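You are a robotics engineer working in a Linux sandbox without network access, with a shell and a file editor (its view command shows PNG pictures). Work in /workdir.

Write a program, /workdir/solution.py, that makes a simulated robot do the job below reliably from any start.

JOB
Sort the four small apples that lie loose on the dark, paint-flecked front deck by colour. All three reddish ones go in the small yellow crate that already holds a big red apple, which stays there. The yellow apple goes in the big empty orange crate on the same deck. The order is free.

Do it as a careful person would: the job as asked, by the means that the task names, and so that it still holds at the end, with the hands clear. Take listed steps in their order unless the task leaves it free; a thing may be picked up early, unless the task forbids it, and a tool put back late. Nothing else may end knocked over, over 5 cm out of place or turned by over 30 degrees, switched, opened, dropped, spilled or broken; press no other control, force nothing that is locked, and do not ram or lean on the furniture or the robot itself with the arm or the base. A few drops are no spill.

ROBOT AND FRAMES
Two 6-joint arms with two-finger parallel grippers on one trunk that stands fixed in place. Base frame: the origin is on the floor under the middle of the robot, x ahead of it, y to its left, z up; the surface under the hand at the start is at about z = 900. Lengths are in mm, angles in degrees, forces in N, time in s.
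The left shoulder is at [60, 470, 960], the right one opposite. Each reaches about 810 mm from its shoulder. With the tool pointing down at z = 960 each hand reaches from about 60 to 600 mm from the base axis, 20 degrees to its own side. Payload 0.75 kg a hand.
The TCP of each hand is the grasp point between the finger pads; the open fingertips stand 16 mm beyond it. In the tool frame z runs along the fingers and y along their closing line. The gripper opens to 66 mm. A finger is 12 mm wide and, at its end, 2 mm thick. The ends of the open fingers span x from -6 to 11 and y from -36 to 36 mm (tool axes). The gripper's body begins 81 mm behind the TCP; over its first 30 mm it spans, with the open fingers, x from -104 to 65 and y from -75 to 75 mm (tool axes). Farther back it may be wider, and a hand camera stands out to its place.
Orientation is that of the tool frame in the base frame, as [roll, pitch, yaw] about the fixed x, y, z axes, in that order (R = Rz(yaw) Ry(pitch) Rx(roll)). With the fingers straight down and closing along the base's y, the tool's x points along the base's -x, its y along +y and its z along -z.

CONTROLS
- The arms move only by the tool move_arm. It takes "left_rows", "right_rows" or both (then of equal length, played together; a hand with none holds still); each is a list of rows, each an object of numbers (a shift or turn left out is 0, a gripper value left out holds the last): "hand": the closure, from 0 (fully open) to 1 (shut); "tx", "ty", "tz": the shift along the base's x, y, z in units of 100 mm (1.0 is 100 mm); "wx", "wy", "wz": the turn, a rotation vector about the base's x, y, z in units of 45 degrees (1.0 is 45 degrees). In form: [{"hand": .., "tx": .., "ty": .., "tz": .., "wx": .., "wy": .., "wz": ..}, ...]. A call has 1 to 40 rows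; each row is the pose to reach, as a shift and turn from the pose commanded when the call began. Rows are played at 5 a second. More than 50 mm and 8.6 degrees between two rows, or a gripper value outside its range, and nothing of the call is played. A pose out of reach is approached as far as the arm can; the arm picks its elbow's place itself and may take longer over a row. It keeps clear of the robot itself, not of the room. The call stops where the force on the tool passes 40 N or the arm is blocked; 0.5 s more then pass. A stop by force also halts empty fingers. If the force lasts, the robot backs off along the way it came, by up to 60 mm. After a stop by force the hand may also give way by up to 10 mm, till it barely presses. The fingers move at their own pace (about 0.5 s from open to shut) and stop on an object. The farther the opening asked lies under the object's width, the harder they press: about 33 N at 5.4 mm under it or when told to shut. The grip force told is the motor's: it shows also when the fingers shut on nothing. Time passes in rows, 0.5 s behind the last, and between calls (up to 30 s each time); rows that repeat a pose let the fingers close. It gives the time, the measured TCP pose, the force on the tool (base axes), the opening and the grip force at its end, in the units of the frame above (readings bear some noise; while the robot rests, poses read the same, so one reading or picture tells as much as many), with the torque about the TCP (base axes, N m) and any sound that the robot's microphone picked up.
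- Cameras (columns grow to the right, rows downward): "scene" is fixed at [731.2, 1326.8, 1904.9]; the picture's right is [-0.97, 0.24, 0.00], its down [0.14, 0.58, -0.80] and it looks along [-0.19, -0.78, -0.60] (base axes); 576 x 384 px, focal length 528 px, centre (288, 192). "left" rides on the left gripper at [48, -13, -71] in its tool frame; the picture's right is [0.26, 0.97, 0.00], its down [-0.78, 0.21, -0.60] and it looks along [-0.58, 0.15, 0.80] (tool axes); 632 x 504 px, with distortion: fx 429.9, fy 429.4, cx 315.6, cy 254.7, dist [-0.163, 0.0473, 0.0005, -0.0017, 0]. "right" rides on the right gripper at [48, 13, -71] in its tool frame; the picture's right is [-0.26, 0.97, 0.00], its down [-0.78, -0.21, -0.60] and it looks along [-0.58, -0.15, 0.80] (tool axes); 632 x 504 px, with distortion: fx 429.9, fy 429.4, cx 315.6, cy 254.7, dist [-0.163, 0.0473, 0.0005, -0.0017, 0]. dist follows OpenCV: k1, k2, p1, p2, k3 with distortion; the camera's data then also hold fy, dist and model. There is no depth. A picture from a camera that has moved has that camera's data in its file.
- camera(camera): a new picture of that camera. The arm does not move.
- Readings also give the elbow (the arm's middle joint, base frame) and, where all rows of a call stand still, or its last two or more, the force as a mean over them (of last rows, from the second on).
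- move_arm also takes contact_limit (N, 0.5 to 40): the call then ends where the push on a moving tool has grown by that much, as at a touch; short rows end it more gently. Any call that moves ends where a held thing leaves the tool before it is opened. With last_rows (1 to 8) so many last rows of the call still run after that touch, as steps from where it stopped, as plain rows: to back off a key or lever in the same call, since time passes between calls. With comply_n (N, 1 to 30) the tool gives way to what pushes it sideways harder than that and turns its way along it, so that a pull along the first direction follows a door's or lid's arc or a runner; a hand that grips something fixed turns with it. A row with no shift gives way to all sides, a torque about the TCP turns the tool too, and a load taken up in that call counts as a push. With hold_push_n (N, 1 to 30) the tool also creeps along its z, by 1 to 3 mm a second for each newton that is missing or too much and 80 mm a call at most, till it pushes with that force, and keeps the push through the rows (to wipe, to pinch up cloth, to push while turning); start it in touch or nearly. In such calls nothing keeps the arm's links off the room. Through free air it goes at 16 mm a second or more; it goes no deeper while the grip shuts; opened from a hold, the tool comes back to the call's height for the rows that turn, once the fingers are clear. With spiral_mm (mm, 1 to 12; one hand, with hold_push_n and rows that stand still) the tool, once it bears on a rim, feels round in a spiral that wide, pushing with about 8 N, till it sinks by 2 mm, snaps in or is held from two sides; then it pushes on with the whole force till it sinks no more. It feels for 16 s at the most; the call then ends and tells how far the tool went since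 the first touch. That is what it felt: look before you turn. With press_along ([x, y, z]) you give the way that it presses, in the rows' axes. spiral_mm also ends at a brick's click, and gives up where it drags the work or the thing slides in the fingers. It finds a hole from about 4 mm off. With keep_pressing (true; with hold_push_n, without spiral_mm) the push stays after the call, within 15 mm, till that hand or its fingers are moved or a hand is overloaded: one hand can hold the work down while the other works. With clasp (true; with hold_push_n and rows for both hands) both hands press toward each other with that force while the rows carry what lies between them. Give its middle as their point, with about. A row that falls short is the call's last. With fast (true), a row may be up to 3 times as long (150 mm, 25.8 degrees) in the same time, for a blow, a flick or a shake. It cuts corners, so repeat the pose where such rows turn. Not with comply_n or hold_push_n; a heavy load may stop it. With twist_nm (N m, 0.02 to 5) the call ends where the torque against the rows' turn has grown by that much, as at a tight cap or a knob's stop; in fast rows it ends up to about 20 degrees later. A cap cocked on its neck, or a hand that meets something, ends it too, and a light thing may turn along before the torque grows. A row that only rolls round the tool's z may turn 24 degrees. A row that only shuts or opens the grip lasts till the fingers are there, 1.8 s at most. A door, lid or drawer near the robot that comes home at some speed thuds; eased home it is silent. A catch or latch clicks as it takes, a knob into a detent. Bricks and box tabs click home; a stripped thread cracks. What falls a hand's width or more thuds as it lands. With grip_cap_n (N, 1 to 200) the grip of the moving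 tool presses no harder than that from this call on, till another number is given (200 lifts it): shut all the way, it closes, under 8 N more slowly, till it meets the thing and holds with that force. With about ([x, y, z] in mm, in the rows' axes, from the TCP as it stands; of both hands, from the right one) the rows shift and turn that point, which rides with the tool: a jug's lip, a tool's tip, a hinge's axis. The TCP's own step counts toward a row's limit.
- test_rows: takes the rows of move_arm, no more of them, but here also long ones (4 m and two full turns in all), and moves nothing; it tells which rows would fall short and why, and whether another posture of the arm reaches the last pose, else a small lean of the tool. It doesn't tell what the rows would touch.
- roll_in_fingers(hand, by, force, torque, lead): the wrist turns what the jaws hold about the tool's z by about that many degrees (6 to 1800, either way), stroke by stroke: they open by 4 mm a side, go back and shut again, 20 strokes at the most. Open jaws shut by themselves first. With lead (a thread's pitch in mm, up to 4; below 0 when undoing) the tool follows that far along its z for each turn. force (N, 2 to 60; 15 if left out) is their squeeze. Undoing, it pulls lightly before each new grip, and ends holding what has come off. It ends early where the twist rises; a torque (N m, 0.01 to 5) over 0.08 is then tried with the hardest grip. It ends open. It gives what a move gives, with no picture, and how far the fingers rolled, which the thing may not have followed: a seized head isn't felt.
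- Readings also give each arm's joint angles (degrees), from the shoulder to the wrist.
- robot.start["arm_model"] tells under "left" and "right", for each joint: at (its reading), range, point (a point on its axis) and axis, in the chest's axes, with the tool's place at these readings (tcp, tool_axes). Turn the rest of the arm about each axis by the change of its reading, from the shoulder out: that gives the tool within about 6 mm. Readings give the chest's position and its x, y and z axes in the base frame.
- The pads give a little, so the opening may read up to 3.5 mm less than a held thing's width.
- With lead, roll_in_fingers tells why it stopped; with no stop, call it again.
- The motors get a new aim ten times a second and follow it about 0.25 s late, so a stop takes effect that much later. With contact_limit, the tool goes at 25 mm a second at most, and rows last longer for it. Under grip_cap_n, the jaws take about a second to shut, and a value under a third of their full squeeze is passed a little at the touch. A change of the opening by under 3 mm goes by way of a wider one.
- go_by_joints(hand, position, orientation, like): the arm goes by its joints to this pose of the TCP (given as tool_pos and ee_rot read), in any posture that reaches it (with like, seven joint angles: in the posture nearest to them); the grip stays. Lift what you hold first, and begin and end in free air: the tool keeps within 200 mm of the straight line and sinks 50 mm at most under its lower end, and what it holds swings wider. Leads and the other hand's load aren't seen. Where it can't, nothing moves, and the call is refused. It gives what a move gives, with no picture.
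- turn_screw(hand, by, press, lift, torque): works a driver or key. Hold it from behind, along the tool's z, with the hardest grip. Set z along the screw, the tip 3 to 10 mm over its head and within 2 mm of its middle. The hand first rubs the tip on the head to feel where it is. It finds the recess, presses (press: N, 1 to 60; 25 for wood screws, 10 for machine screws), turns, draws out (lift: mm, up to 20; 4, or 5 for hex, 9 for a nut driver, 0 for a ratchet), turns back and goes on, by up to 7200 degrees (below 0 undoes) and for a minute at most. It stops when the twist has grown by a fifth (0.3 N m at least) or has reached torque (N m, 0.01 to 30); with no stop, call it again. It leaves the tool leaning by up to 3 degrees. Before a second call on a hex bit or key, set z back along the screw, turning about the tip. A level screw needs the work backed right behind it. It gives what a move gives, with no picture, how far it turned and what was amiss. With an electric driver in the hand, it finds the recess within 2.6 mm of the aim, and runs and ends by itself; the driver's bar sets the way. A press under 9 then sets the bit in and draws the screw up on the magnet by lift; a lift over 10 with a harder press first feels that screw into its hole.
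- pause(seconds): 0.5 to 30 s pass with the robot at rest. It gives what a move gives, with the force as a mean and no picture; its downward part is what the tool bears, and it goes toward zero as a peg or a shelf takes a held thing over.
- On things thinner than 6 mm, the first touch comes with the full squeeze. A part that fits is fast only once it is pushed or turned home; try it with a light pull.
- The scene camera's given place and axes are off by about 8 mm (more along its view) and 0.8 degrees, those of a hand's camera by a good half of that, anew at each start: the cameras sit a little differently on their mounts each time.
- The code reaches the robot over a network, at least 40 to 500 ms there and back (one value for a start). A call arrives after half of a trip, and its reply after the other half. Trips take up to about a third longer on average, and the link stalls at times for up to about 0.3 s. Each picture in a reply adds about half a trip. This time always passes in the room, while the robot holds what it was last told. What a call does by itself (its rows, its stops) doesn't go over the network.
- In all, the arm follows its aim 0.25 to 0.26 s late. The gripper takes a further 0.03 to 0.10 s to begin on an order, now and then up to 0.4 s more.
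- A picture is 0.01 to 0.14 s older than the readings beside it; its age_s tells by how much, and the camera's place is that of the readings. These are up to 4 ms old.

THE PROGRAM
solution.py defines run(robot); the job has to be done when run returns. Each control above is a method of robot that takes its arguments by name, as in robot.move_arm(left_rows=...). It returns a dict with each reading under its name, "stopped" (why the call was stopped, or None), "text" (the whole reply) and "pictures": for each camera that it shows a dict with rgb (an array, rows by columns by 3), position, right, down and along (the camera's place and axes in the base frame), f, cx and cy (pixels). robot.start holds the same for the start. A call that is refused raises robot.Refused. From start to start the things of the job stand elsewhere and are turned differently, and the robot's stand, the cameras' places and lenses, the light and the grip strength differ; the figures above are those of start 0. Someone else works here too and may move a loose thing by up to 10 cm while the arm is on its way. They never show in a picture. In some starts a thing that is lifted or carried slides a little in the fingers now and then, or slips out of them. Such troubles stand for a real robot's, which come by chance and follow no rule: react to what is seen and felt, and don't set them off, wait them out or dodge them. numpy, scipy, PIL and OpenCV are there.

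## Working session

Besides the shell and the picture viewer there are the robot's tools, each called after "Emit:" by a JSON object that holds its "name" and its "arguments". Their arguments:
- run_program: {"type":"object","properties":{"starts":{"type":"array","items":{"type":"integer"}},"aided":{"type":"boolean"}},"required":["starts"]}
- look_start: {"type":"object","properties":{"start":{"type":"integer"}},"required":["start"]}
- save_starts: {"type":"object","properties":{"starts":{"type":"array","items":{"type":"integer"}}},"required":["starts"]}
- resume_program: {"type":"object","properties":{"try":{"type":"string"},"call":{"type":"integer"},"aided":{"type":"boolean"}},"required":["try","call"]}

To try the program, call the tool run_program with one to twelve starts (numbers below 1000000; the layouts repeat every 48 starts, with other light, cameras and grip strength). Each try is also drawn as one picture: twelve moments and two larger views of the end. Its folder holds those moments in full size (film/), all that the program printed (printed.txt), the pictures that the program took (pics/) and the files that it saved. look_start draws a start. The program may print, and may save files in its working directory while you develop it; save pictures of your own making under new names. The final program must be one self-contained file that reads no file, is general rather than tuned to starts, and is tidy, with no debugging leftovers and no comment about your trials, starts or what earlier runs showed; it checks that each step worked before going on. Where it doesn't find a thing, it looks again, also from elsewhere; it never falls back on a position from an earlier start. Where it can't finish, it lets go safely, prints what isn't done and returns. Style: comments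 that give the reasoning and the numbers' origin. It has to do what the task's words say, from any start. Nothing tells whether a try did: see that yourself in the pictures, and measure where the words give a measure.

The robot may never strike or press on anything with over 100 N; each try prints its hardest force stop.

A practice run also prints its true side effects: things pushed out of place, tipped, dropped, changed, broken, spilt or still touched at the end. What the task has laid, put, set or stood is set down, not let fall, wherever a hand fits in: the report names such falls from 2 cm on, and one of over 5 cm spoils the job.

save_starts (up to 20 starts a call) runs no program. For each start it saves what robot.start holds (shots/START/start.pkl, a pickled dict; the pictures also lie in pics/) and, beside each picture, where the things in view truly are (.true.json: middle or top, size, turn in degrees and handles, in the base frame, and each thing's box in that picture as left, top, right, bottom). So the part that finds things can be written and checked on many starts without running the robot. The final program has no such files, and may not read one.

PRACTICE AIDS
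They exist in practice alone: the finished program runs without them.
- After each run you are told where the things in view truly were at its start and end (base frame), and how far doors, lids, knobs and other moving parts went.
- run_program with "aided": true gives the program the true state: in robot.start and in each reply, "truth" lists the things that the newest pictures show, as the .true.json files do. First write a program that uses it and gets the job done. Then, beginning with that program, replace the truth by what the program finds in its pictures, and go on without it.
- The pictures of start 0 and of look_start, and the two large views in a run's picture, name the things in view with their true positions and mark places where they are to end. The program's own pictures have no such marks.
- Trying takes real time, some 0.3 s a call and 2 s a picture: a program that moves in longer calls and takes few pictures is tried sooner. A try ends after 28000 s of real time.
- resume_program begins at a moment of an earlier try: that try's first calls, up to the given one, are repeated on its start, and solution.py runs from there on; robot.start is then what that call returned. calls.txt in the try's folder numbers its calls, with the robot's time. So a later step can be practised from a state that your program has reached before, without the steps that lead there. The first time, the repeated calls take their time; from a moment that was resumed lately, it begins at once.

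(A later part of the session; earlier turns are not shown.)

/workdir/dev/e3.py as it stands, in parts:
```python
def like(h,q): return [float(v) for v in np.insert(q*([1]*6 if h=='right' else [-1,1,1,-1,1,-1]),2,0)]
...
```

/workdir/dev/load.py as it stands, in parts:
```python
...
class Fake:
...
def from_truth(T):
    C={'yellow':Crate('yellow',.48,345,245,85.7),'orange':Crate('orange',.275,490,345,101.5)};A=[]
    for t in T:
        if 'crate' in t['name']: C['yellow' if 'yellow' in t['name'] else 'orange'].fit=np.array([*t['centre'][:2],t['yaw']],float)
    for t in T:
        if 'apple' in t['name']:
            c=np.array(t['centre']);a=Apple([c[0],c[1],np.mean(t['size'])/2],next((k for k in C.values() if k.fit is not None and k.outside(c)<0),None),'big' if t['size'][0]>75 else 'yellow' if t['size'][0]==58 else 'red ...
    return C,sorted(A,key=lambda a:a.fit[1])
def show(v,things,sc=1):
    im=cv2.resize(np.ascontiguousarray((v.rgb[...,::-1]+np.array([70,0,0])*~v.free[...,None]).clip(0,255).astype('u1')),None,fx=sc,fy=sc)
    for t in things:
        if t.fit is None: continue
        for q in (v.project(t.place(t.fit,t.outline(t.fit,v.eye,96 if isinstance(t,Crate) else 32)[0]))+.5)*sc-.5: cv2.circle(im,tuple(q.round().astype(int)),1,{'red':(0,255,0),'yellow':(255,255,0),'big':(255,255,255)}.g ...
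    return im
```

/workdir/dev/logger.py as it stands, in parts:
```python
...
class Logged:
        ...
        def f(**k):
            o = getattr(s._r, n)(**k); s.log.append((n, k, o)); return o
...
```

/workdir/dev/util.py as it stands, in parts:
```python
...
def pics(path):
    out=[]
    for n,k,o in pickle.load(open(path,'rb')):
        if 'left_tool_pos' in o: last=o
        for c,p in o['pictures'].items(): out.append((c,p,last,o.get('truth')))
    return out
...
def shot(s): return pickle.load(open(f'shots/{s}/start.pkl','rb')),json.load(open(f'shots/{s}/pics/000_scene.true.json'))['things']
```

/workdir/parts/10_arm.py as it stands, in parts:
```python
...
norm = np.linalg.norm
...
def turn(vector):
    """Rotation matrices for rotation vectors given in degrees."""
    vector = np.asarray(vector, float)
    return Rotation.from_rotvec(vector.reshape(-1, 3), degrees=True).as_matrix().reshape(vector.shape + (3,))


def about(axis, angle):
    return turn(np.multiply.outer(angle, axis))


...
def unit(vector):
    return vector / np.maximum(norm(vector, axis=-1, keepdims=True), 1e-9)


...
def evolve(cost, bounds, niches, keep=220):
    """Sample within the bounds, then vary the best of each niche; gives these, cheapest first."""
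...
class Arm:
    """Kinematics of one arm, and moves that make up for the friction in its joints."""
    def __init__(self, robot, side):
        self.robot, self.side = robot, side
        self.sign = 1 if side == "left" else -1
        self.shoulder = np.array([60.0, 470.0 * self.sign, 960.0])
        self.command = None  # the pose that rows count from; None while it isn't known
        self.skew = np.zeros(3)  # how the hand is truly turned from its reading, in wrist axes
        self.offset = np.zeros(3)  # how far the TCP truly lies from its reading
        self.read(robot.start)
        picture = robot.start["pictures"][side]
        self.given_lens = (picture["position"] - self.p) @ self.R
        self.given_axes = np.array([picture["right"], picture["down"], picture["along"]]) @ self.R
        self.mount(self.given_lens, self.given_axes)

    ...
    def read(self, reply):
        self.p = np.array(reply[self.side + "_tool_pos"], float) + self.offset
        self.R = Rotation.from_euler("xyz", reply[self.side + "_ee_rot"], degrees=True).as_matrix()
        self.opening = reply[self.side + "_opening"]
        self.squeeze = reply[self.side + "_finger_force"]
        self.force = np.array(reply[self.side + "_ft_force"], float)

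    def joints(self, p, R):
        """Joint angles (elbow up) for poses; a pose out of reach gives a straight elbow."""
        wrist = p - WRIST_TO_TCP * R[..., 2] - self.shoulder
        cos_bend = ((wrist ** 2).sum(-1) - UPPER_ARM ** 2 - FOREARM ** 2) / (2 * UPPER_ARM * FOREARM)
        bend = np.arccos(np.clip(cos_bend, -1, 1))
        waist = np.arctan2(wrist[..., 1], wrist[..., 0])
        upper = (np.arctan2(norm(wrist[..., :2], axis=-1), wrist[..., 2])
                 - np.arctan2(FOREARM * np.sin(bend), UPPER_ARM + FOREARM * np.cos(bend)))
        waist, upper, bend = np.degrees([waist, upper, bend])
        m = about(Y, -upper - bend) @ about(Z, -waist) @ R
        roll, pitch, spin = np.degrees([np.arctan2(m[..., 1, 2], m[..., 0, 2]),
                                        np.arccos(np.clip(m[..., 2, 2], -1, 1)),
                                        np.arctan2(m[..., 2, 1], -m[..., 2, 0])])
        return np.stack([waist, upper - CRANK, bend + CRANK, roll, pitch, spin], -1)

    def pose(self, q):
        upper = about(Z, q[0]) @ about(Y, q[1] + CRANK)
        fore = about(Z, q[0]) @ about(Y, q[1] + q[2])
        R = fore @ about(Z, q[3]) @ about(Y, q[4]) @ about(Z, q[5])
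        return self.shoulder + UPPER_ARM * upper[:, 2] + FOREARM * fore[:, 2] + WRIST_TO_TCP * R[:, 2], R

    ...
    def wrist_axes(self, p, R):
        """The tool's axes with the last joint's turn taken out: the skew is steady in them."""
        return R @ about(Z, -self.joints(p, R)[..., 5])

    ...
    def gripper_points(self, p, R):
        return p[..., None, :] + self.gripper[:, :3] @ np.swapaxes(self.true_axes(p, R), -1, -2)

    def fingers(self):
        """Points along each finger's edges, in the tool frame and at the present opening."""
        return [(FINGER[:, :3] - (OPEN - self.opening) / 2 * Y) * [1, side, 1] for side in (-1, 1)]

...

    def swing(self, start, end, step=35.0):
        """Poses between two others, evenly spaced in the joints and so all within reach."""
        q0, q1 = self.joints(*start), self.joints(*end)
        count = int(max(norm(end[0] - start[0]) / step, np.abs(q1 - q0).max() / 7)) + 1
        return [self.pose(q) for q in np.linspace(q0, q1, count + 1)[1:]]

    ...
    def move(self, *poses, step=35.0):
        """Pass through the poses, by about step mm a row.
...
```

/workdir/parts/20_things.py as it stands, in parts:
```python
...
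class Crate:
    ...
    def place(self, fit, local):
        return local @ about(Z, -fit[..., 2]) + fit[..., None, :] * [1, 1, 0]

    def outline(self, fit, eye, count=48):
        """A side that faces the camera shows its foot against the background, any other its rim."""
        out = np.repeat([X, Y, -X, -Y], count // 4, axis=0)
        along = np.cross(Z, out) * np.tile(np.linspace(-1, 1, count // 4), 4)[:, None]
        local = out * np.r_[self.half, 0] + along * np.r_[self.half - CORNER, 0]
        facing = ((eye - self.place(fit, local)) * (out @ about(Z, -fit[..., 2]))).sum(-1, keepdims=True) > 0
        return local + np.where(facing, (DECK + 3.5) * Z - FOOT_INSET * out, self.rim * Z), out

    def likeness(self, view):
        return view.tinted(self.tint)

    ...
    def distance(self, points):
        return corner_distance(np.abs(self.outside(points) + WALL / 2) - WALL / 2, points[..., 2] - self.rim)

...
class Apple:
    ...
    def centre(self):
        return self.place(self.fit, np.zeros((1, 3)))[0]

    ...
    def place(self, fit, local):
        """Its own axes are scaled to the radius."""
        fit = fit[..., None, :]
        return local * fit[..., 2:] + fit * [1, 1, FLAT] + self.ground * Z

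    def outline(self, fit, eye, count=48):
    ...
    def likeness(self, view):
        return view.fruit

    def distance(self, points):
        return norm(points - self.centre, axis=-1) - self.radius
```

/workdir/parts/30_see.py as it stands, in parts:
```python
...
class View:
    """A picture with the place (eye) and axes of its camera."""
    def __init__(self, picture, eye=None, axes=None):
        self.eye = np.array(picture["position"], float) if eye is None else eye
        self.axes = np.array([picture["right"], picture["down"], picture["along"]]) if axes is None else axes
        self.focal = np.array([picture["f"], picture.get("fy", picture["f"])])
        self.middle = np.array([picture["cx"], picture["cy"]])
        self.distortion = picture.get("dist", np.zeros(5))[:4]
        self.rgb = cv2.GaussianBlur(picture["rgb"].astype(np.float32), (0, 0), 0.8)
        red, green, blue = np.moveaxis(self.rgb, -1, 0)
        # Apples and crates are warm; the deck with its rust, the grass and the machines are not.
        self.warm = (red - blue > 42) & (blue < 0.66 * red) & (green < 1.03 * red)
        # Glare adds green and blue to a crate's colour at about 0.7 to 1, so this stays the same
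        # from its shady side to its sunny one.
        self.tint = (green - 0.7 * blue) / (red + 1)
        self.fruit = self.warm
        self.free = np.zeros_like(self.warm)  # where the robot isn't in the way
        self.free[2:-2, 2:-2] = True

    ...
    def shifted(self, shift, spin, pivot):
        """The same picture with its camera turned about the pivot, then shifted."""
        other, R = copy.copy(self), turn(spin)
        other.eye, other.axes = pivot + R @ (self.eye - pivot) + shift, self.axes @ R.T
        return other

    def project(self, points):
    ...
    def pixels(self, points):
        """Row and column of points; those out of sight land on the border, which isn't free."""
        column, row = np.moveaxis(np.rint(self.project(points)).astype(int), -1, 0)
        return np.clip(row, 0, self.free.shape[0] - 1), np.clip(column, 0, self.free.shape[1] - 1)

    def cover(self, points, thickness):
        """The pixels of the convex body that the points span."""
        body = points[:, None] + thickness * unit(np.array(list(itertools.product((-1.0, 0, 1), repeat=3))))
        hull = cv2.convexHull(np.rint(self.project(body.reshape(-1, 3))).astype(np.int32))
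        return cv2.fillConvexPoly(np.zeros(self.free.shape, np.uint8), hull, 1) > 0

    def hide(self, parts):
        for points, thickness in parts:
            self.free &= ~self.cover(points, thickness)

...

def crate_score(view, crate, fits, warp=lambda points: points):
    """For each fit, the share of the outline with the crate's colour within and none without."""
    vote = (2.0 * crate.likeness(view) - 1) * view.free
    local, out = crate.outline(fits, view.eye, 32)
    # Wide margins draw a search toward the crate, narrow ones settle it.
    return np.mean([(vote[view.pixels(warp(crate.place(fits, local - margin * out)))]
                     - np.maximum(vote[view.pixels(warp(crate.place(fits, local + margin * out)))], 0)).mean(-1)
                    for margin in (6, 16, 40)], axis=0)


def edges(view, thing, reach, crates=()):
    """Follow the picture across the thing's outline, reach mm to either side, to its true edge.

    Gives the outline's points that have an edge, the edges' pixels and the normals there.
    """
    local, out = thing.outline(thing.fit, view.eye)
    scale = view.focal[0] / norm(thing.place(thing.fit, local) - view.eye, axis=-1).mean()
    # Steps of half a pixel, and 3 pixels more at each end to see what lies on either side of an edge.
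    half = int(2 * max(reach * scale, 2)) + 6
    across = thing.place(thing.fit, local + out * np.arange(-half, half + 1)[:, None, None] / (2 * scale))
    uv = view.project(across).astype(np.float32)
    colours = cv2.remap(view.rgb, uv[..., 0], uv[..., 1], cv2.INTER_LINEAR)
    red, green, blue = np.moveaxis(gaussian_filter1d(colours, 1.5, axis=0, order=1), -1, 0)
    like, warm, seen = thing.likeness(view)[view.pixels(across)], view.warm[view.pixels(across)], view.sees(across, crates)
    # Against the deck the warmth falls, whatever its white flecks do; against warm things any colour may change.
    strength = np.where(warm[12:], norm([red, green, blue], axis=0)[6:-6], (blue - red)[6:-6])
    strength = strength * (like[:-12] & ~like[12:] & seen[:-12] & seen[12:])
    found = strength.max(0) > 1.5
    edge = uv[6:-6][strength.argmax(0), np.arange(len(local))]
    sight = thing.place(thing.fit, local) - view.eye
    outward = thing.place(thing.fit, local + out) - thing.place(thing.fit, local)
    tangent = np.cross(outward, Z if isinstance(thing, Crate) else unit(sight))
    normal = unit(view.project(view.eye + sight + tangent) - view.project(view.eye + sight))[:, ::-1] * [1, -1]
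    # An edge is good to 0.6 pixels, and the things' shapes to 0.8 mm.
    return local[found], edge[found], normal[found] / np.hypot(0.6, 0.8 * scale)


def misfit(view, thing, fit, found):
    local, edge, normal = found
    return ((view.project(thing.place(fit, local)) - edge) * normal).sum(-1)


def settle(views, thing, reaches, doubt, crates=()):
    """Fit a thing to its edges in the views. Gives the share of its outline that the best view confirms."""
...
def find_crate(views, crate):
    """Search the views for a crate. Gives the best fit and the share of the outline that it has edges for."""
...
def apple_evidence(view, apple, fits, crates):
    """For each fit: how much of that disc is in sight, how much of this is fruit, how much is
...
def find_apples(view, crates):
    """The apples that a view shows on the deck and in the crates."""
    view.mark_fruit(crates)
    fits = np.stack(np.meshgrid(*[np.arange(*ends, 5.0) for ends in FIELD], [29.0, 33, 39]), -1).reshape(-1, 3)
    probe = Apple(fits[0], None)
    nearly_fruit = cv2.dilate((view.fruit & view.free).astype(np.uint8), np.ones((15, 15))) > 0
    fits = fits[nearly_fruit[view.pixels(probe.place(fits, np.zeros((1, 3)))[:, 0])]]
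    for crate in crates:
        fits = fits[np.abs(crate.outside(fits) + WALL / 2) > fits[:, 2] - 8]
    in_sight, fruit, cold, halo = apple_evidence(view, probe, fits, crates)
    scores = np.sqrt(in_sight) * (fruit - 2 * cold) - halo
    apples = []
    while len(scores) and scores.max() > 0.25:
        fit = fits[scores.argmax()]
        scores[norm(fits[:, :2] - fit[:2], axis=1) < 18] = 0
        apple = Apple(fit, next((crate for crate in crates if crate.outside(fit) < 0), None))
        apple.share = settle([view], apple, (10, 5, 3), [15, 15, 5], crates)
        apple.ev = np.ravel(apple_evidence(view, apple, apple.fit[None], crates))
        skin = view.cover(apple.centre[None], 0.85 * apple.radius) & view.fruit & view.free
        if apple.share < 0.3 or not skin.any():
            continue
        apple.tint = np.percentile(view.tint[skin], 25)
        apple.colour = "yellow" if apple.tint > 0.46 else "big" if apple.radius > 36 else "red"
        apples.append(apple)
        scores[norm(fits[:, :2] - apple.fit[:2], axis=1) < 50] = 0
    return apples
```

View /workdir/g.png

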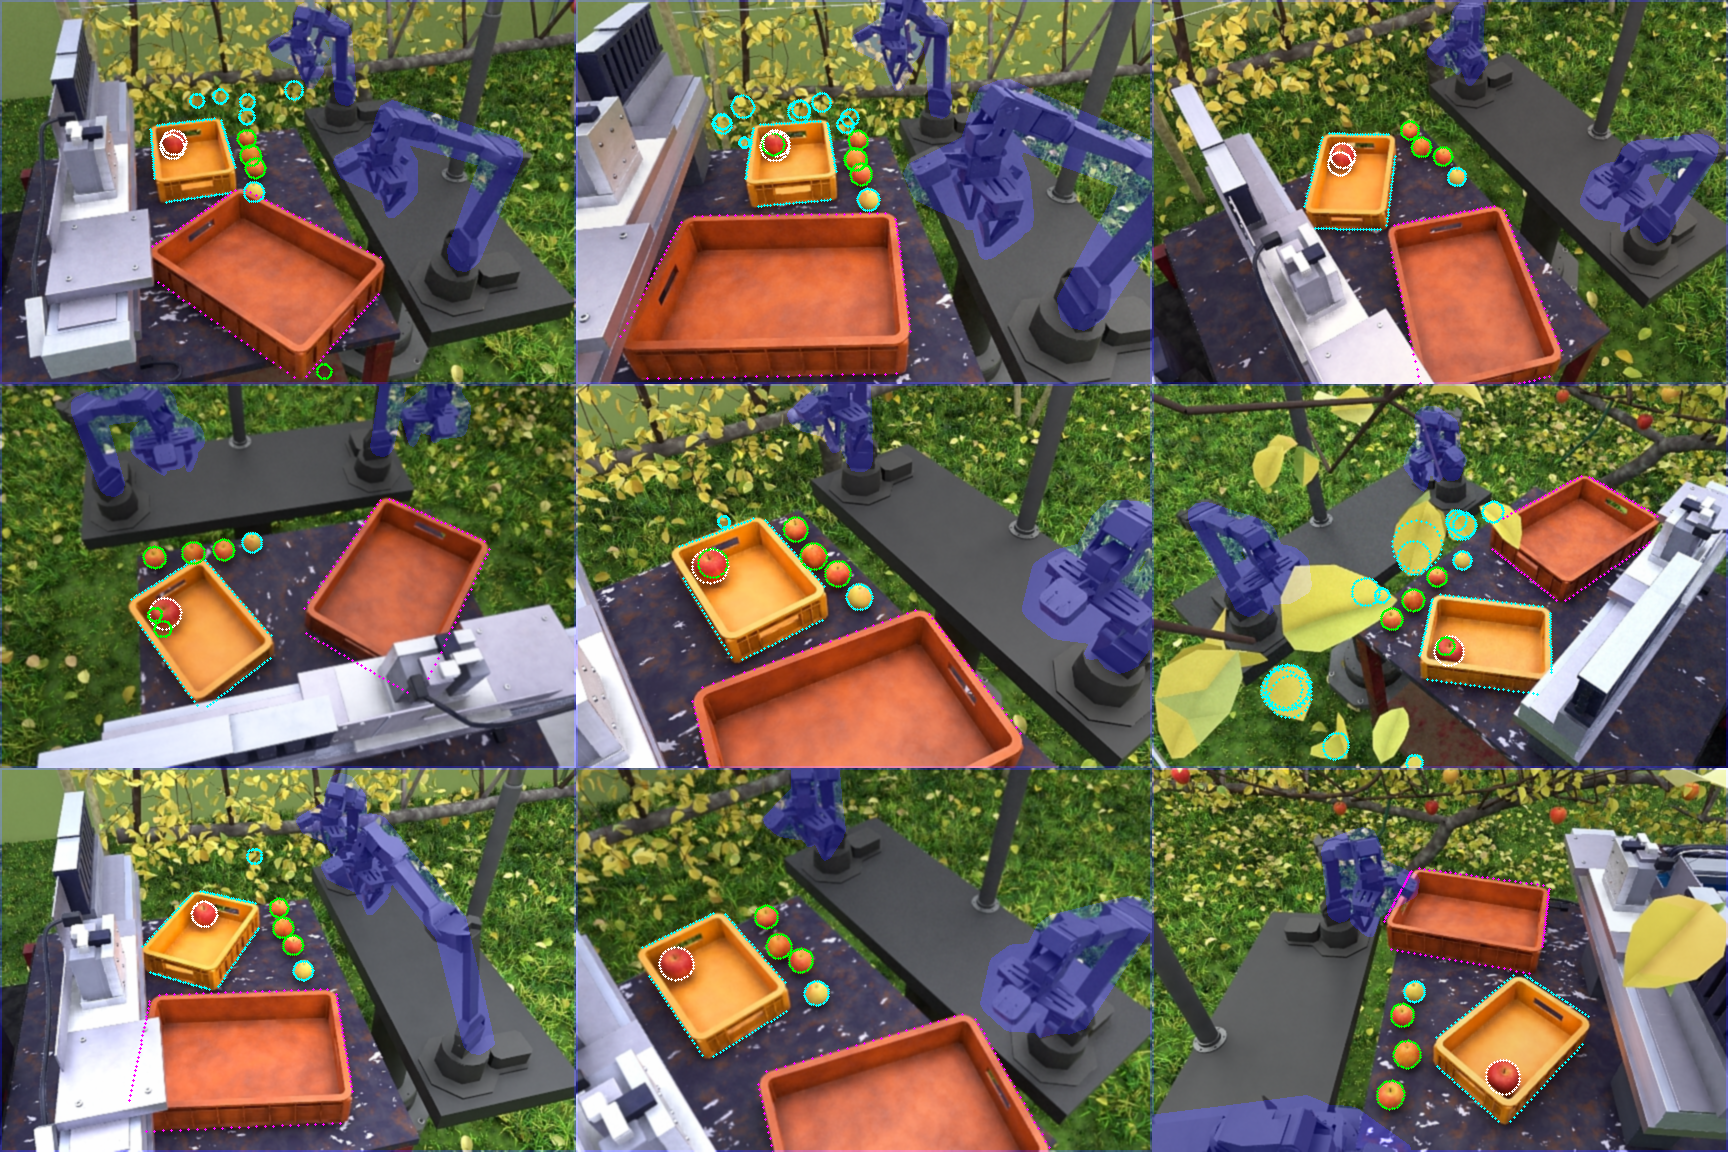

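```bash
cd /workdir && python - <<'E'
s=open('/workdir/parts/30_see.py').read()
s=s.replace('''        self.fruit = self.warm
''','''        self.deck = blue > green + 2  # the deck's paint is purple, grass and leaves are not
        self.fruit = self.warm
''')
s=s.replace('''    strength = strength * (like[:-12] & ~like[12:] & seen[:-12] & seen[12:])
    found = strength.max(0) > 1.5
    edge = uv[6:-6][strength.argmax(0), np.arange(len(local))]
''','''    # An apple tinges the floor beside it, so its own colour beyond an edge only makes that count less.
    beyond = np.where(like[12:], 0.0 if isinstance(thing, Crate) else 0.6, 1)
    strength = strength * beyond * (like[:-12] & seen[:-12] & seen[12:])
    found, step = strength.max(0) > 1.5, strength.argmax(0) + 6
    edge = uv[step, np.arange(len(local))]
''')
s=s.replace('''Gives the outline's points that have an edge, the edges' pixels and the normals there.''','''Gives the outline's points that have an edge, the edges' pixels, the normals there, and how
    many mm outside the outline the edges lie.''')
s=s.replace('''np.hypot(0.6, 0.8 * scale)
''','''np.hypot(0.6, 0.8 * scale), (step[found] - half) / (2 * scale)
''').replace('local, edge, normal = found','local, edge, normal, _ = found')
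a=s.index('        apple.share = settle')
s=s[:a]+'''        share = settle([view], apple, (8, 5, 3), [10, 10, 3], crates)
        in_sight, fruit, cold, halo = np.ravel(apple_evidence(view, apple, apple.fit[None], crates))
        skin = view.cover(apple.centre[None], 0.85 * apple.radius) & view.fruit & view.free
        around = view.cover(apple.centre[None], 1.6 * apple.radius) & ~view.warm & view.free
        on_deck = view.deck[around].sum() > 0.3 * around.sum()
        if (share < 0.33 or cold > 0.12 or not 26 < apple.radius < 45 or not skin.any() or not (apple.crate or on_deck)
                or any(other.distance(apple.centre) < 0.6 * apple.radius for other in apples)):
            continue
        apple.ev = np.array([share, in_sight, fruit, cold, halo])
        apple.sureness = share
        apple.tint = np.percentile(view.tint[skin], 15)
        apple.colour = "yellow" if apple.tint > 0.45 else "big" if apple.radius > 36.5 else "red"
        apples.append(apple)
        scores[norm(fits[:, :2] - apple.fit[:2], axis=1) < 50] = 0
    return apples


def narrowest(view, apple):
    """The level direction in which an apple, seen from above, is narrowest."""
    local, _, _, bulge = edges(view, apple, 5)
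    bearing = np.arctan2(local[:, 1], local[:, 0])[:, None] * [1, 2, 3]
    # Of the outline's waves, only the second changes the width.
    waves = np.c_[np.cos(bearing), np.sin(bearing), np.ones(len(local))]
    sizes = least_squares(lambda k: np.r_[waves @ k - bulge, k / 3], np.zeros(7), loss="cauchy", f_scale=0.7).x
    middle = np.arctan2(-sizes[4], -sizes[1]) / 2
    return np.array([np.cos(middle), np.sin(middle), 0])
'''
open('/workdir/parts/30_see.py','w').write(s)
s=open('/workdir/parts/10_arm.py').read()
s=s.replace('''    def joints(self''','''    def photograph(self):
        """A picture from the hand. Its camera's place is a fresher reading of the pose, too."""
        picture = self.robot.camera(camera=self.side)["pictures"][self.side]
        axes = np.array([picture["right"], picture["down"], picture["along"]])
        self.R = Rotation.from_matrix(axes.T @ self.given_axes).as_matrix()
        self.p = picture["position"] - self.R @ self.given_lens + self.offset
        return picture

    def joints(self''')
s=s.replace('''    def swing(self''','''    def lowest(self, p, R):
        """The height of the hand's lowest point, with what it holds."""
        return min((self.gripper_points(p, R)[:, 2] - self.gripper[:, 3]).min(), p[2] - 40 * self.loaded)

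    def lifted(self, p, R, height):
        """The pose lifted by the shoulder alone: near the deck that is straight up, and it is always in reach."""
        out = p - self.shoulder
        lift = about(unit(np.cross(out, Z)), np.degrees(height / norm(out[:2])))
        return self.shoulder + lift @ out, lift @ R

    def above(self, p, R, level):
        for _ in range(2):
            p, R = self.lifted(p, R, max(level - self.lowest(p, R), 0))
        return p, R

    def travel(self, p, R, level):
        """Go up to the level, and over to the pose or, if that is lower, to straight above it."""
        start = self.above(self.p, self.R, level)
        self.move(start, *[self.above(*pose, level) for pose in self.swing(start, self.above(p, R, level), 30)])

    def swing(self''')
s=s.replace('''        self.skew = np.zeros(3)''','''        self.loaded = False
        self.skew = np.zeros(3)''')
open('/workdir/parts/10_arm.py','w').write(s)
E
cat > parts/35_calibrate.py <<'E'


# ---------------------------------------------------------------------------------------------
# Calibration
# ---------------------------------------------------------------------------------------------

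# The outline that an open finger shows the hand's camera, in the tool frame (measured in its
# pictures): down the outer edge, across the tip and up the inner edge.
FINGER_OUTLINE = np.array([(15.2, 48.2, -17.6), (8.0, 33.2, 17.4), (-2.0, 33.0, 16.8), (-14.2, 36.3, -18.2)])


def find_mount(arm, pictures):
    """The camera's true place and axes on the gripper, from where the open fingers show."""
    # The fingers are darker than anything else; the clipping keeps bright things from counting more.
    light = np.mean([np.log(np.clip(View(picture).rgb.max(2), 30, 130)) for picture in pictures], axis=0)
    view = View(pictures[0], arm.given_lens, arm.given_axes)
    lines = [np.linspace(a, b, count)[1:-1] for outline in (FINGER_OUTLINE, FINGER_OUTLINE[::-1] * [1, -1, 1])
             for a, b, count in zip(outline, outline[1:], (22, 9, 22))]
    points = np.vstack(lines)
    normal = unit(np.vstack([np.gradient(view.project(line), axis=0) for line in lines]))[:, ::-1] * [-1, 1]

    def light_at(uv):
        return map_coordinates(light, [uv[..., 1], uv[..., 0]], order=1, cval=np.nan)

    def seen_with(error):
        return view.shifted(error[:3], error[3:], view.eye)

    shifts = np.array(list(itertools.product(np.arange(-14.0, 15), repeat=3)))
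    uv = view.project(points - shifts[:, None])
    contrast = np.nan_to_num(np.clip(light_at(uv + 4 * normal) - light_at(uv - 4 * normal), -0.3, 0.4)).mean(1)
    error = np.r_[shifts[contrast.argmax()], 0, 0, 0]
    for reach in (8, 5, 3):
        across = seen_with(error).project(points) + normal * np.arange(-reach, reach, 0.25)[:, None, None]
        rise = np.nan_to_num(gaussian_filter1d(light_at(across), 3, axis=0, order=1, mode="nearest"))
        edge, found = across[rise.argmax(0), np.arange(len(points))], rise.max(0) > 0.012
        error = least_squares(
            lambda e: np.r_[((seen_with(e).project(points) - edge) * normal).sum(1)[found], e[:3] / 4, e[3:] / 0.3],
            error, loss="soft_l1").x
    return seen_with(error).eye, seen_with(error).axes


def align(scene, looks, crates, apples):
    """Find the errors of the scene camera and of the arms that make all views show the same things.

    looks gives, for each arm, its (view, TCP, wrist axes). An error is a shift and a turn. Gives
    the corrected scene view and each arm's error, and moves the things to where they then are.
    """
    things = [*crates, *apples]
    shots = [(1 + number, *look) for number, arm in enumerate(looks) for look in looks[arm]]
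    # One row each for the scene camera and the arms, as far off as they are said to be, and one for
    # what each posture adds to its arm's error.
    doubt = np.repeat([(8, 0.8)] + [(3.5, 4)] * len(looks) + [(1.2, 0.5)] * len(shots), 3, axis=1)
    errors, first_fits = np.zeros(doubt.shape), np.array([thing.fit for thing in things])

    def corrected(errors):
        return [scene.shifted(errors[0, :3], errors[0, 3:], scene.eye)] + [
            view.shifted(errors[row, :3] + own[:3], wrist @ errors[row, 3:] + own[3:], tcp)
            for (row, view, tcp, wrist), own in zip(shots, errors[1 + len(looks):])]

    def unpack(numbers):
        return numbers[:doubt.size].reshape(doubt.shape), numbers[doubt.size:].reshape(-1, 3)

    def residuals(numbers):
        errors, fits = unpack(numbers)
        views = corrected(errors)
        # Neighbouring edge points err together, so each counts for less than one measurement.
        return np.concatenate([(errors / doubt).ravel(), ((fits - first_fits) / [60, 60, 4]).ravel()]
                              + [0.5 * misfit(views[v], things[t], fits[t], edge) for v, t, edge in found])

    for row, arm in enumerate(looks, 1):
        errors[row, 3:] = rough_skew(looks[arm], things)
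    for reach in (25, 15, 8, 4, 4):
        found = [(v, t, edges(view, thing, min(reach, 15), crates) if thing in apples else edges(view, thing, reach))
                 for v, view in enumerate(corrected(errors)) for t, thing in enumerate(things)]
        found = [item for item in found if len(item[2][0]) > 3]
        start = np.concatenate([errors.ravel()] + [thing.fit for thing in things])
        errors, fits = unpack(least_squares(residuals, start, loss="cauchy", f_scale=reach / 4, max_nfev=12).x)
        for thing, fit in zip(things, fits):
            thing.fit = fit
    return corrected(errors)[0], errors[1:1 + len(looks)]


def rough_skew(looks, things):
    """The skew at which a hand's views best show the things about where the scene camera has them."""
    def cost(trials):
        total = (norm(trials[:, 3:], axis=1) / 100) ** 2
        for view, tcp, wrist in looks:
            back, shift = turn(trials[:, :3] @ wrist.T), np.pad(trials[:, None, 3:], [(0, 0), (0, 0), (0, 1)])
            for thing in things:
                total -= outline_score(view, thing, thing.fit, lambda points: (points + shift - tcp) @ back + tcp)
        return total

    return evolve(cost, [(-10, 10)] * 3 + [(-45, 45)] * 2, [4, 4, 7, 45, 45], keep=25)[0][0, :3]
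E
python - <<'E'
s=open('/workdir/parts/30_see.py').read()
a=s.index('def crate_score');b=s.index('def edges')
s=s[:a]+'''def outline_score(view, thing, fits, warp=lambda points: points):
    """For each fit, the share of the outline with the thing's colour within and none without."""
    vote = (2.0 * thing.likeness(view) - 1) * view.free
    local, out = thing.outline(fits, view.eye, 32 if isinstance(thing, Crate) else 8)
    # Wide margins draw a search toward the thing, narrow ones settle it.
    return np.mean([(vote[view.pixels(warp(thing.place(fits, local - margin * out)))]
                     - np.maximum(vote[view.pixels(warp(thing.place(fits, local + margin * out)))], 0)).mean(-1)
                    for margin in (6, 16, 36)], axis=0)


'''+s[b:].replace('crate_score','outline_score')
open('/workdir/parts/30_see.py','w').write(s)
E
cat > dev/aligntest.py <<'E'
exec(open('/workdir/dev/load.py').read())
mount=pickle.load(open('dev/mount.pkl','rb'))
for s,sel in((0,(3,11,13,15)),(1,(3,11,13,15)),(5,(3,11,13,15)),(0,(4,12,14,16)),(1,(4,12,14,16)),(5,(4,12,14,16))):
    P=pics(f'runs/003_start{s}/log.pkl');d,T=shot(s);C,A=from_truth(T);C0,_=from_truth(T);v=View(d['pictures']['scene']);arms={h:Arm(Fake(d),h) for h in('left','right')};t0=time.time()
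    for c in C.values(): c.fit=find_crate([v],c)[0]
    F=find_apples(v,list(C.values()));looks={}
    for h,arm in arms.items():
        mine=[P[i] for i in sel if P[i][0]==h];arm.mount(*find_mount(arm,[d['pictures'][h]]+[m[1] for m in mine]));print(h,arm.lens-arm.given_lens,mount[s,h][:3],end=' ');looks[arm]=[]
        for _,pic,o,_ in mine:
            p,R=util.pose(o,h);w=View(pic,p+R@arm.lens,arm.lens_axes@R.T);w.hide([(p+f@R.T,3) for f in arm.fingers()]);looks[arm].append((w,p,arm.wrist_axes(p,R)))
    t1=time.time();v,E=align(v,looks,list(C.values()),F);print(s,len(F),'%.1f %.1f'%(t1-t0,time.time()-t1))
    B=pickle.load(open(f'runs/003_start{s}/bundle.pkl','rb'))[0]
    for (h,arm),e in zip(arms.items(),E):print('  ',h,e,np.mean([np.r_[b[3],b[4]@arm.wrist_axes(*util.pose(b[2],h))] for b in B if b[0]==h],0))
    print('  ',*[(C[k].fit-C0[k].fit+90)%180-90 for k in C],*[min(F,key=lambda b:norm(b.fit-a.fit)).fit-a.fit for a in A])
E
python dev/aligntest.py
```

```text
left [-1.7  1.5  3.3] [-1.3  1.1  3.6] right [ 0.9 -3.1 -1.6] [ 0.8 -2.1 -1.1] 0 5 4.0 9.2
   left [ 1.1  0.1  0.7  1.5 -0.1 -0.9] [-4.4  0.5  0.8  1.2 -0.1 -1.6]
   right [ -1.6 -12.6  -0.9  -0.6  -0.    0.8] [-6.  -0.3  1.3  0.5  0.5  1. ]
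   [-0.7 -5.1 -0.7] [ 1.9 -1.   0.6] [ 0.8 -7.4  2.4] [ 0.1 -6.4  1.9] [-4.1 -9.4  0.4] [ 3.  -3.6  1.8] [0.1 0.3 0.9]
left [ 0.3 -5.4 -2.6] [-0.2 -5.8 -2.2] right [-2.2 -2.8  1.4] [-1.2 -2.8  2. ] 1 5 4.3 9.2
   left [-0.5  0.6 -0.  -0.2 -2.4  0.8] [-7.9 -1.5  2.6  0.4 -2.2  0.5]
   right [-0.3  0.1 -4.5  0.3  1.1  4.2] [-4.4 -1.   0.5  1.1  1.7  4.6]
   [ 1.   2.9 -0.6] [4.1 7.7 0.1] [0.6 4.4 1.5] [2.  2.4 2. ] [-1.1  3.6  0.1] [2.  7.1 1.5] [0.3 7.9 0.6]
left [-3.8  2.4  6.2] [-3.5  2.   7.1] right [ 6.   2.5 -4.1] [ 6.   2.8 -3.8] 5 5 3.1 10.5
   left [-0.8  0.8  1.9  1.2  0.4  1.1] [-4.8 -0.1  3.2  1.3  0.3  0.7]
   right [ 0.2 -1.3  2.3 -2.7 -0.7 -3.2] [-4.6 -3.3  1.5 -2.3 -0.7 -3.2]
   [ 0.7  1.4 -0.4] [ 0.3  2.9 -0.2] [1.1 0.3 1.4] [ 2.8 -0.1  1.9] [-0.   2.7 -0.3] [1.9 1.4 2.5] [-0.3  1.9  0.6]
left [-1.5  1.4  3.4] [-1.3  1.1  3.6] right [ 1.3 -3.7 -1.8] [ 0.8 -2.1 -1.1] 0 5 3.5 7.9
   left [ 0.  -0.1  0.1  1.3  0.1 -1.8] [-4.4  0.5  0.8  1.2 -0.1 -1.6]
   right [ 0.3 -0.9 -0.1  0.4  0.7  1.6] [-6.  -0.3  1.3  0.5  0.5  1. ]
   [ 0.5  0.9 -0.3] [0.7 0.9 0.3] [ 2.9 -1.   2.5] [ 1.3 -0.8  1.8] [-1.1 -2.1 -0.6] [ 3. -1.  2.] [-1.6  2.7  0.5]
left [ 0.6 -5.5 -2.4] [-0.2 -5.8 -2.2] right [-1.9 -4.   1.2] [-1.2 -2.8  2. ] 1 5 3.9 9.1
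   left [-1.1  0.5  0.8  0.5 -2.6  1.2] [-7.9 -1.5  2.6  0.4 -2.2  0.5]
   right [ 0.5  0.3 -0.6  0.8  1.8  5.9] [-4.4 -1.   0.5  1.1  1.7  4.6]
   [ 0.6 -0.6 -0.9] [ 4.5  0.1 -0.8] [-1.6  1.5  1.8] [ 1.6 -1.9  2.4] [0.4 2.9 0. ] [-2.1  3.6  3.3] [-1.1  4.2  0.7]
left [-3.8  2.7  6.2] [-3.5  2.   7.1] right [ 6.4  0.9 -4.6] [ 6.   2.8 -3.8] 5 5 2.9 9.4
   left [ 1.2 -1.2  0.7  1.5  0.3  0.5] [-4.8 -0.1  3.2  1.3  0.3  0.7]
   right [-2.4  2.2  0.5 -0.5 -0.6 -3.5] [-4.6 -3.3  1.5 -2.3 -0.7 -3.2]
   [ 1.6 -1.9 -0.1] [-5.3 -0.4  0.1] [ 3.2 -3.4  1.4] [ 5.8 -2.9  1.9] [-0.5 -1.5 -0.6] [ 3.2 -6.5  0.7] [ 1.  -2.3  0.7]
```

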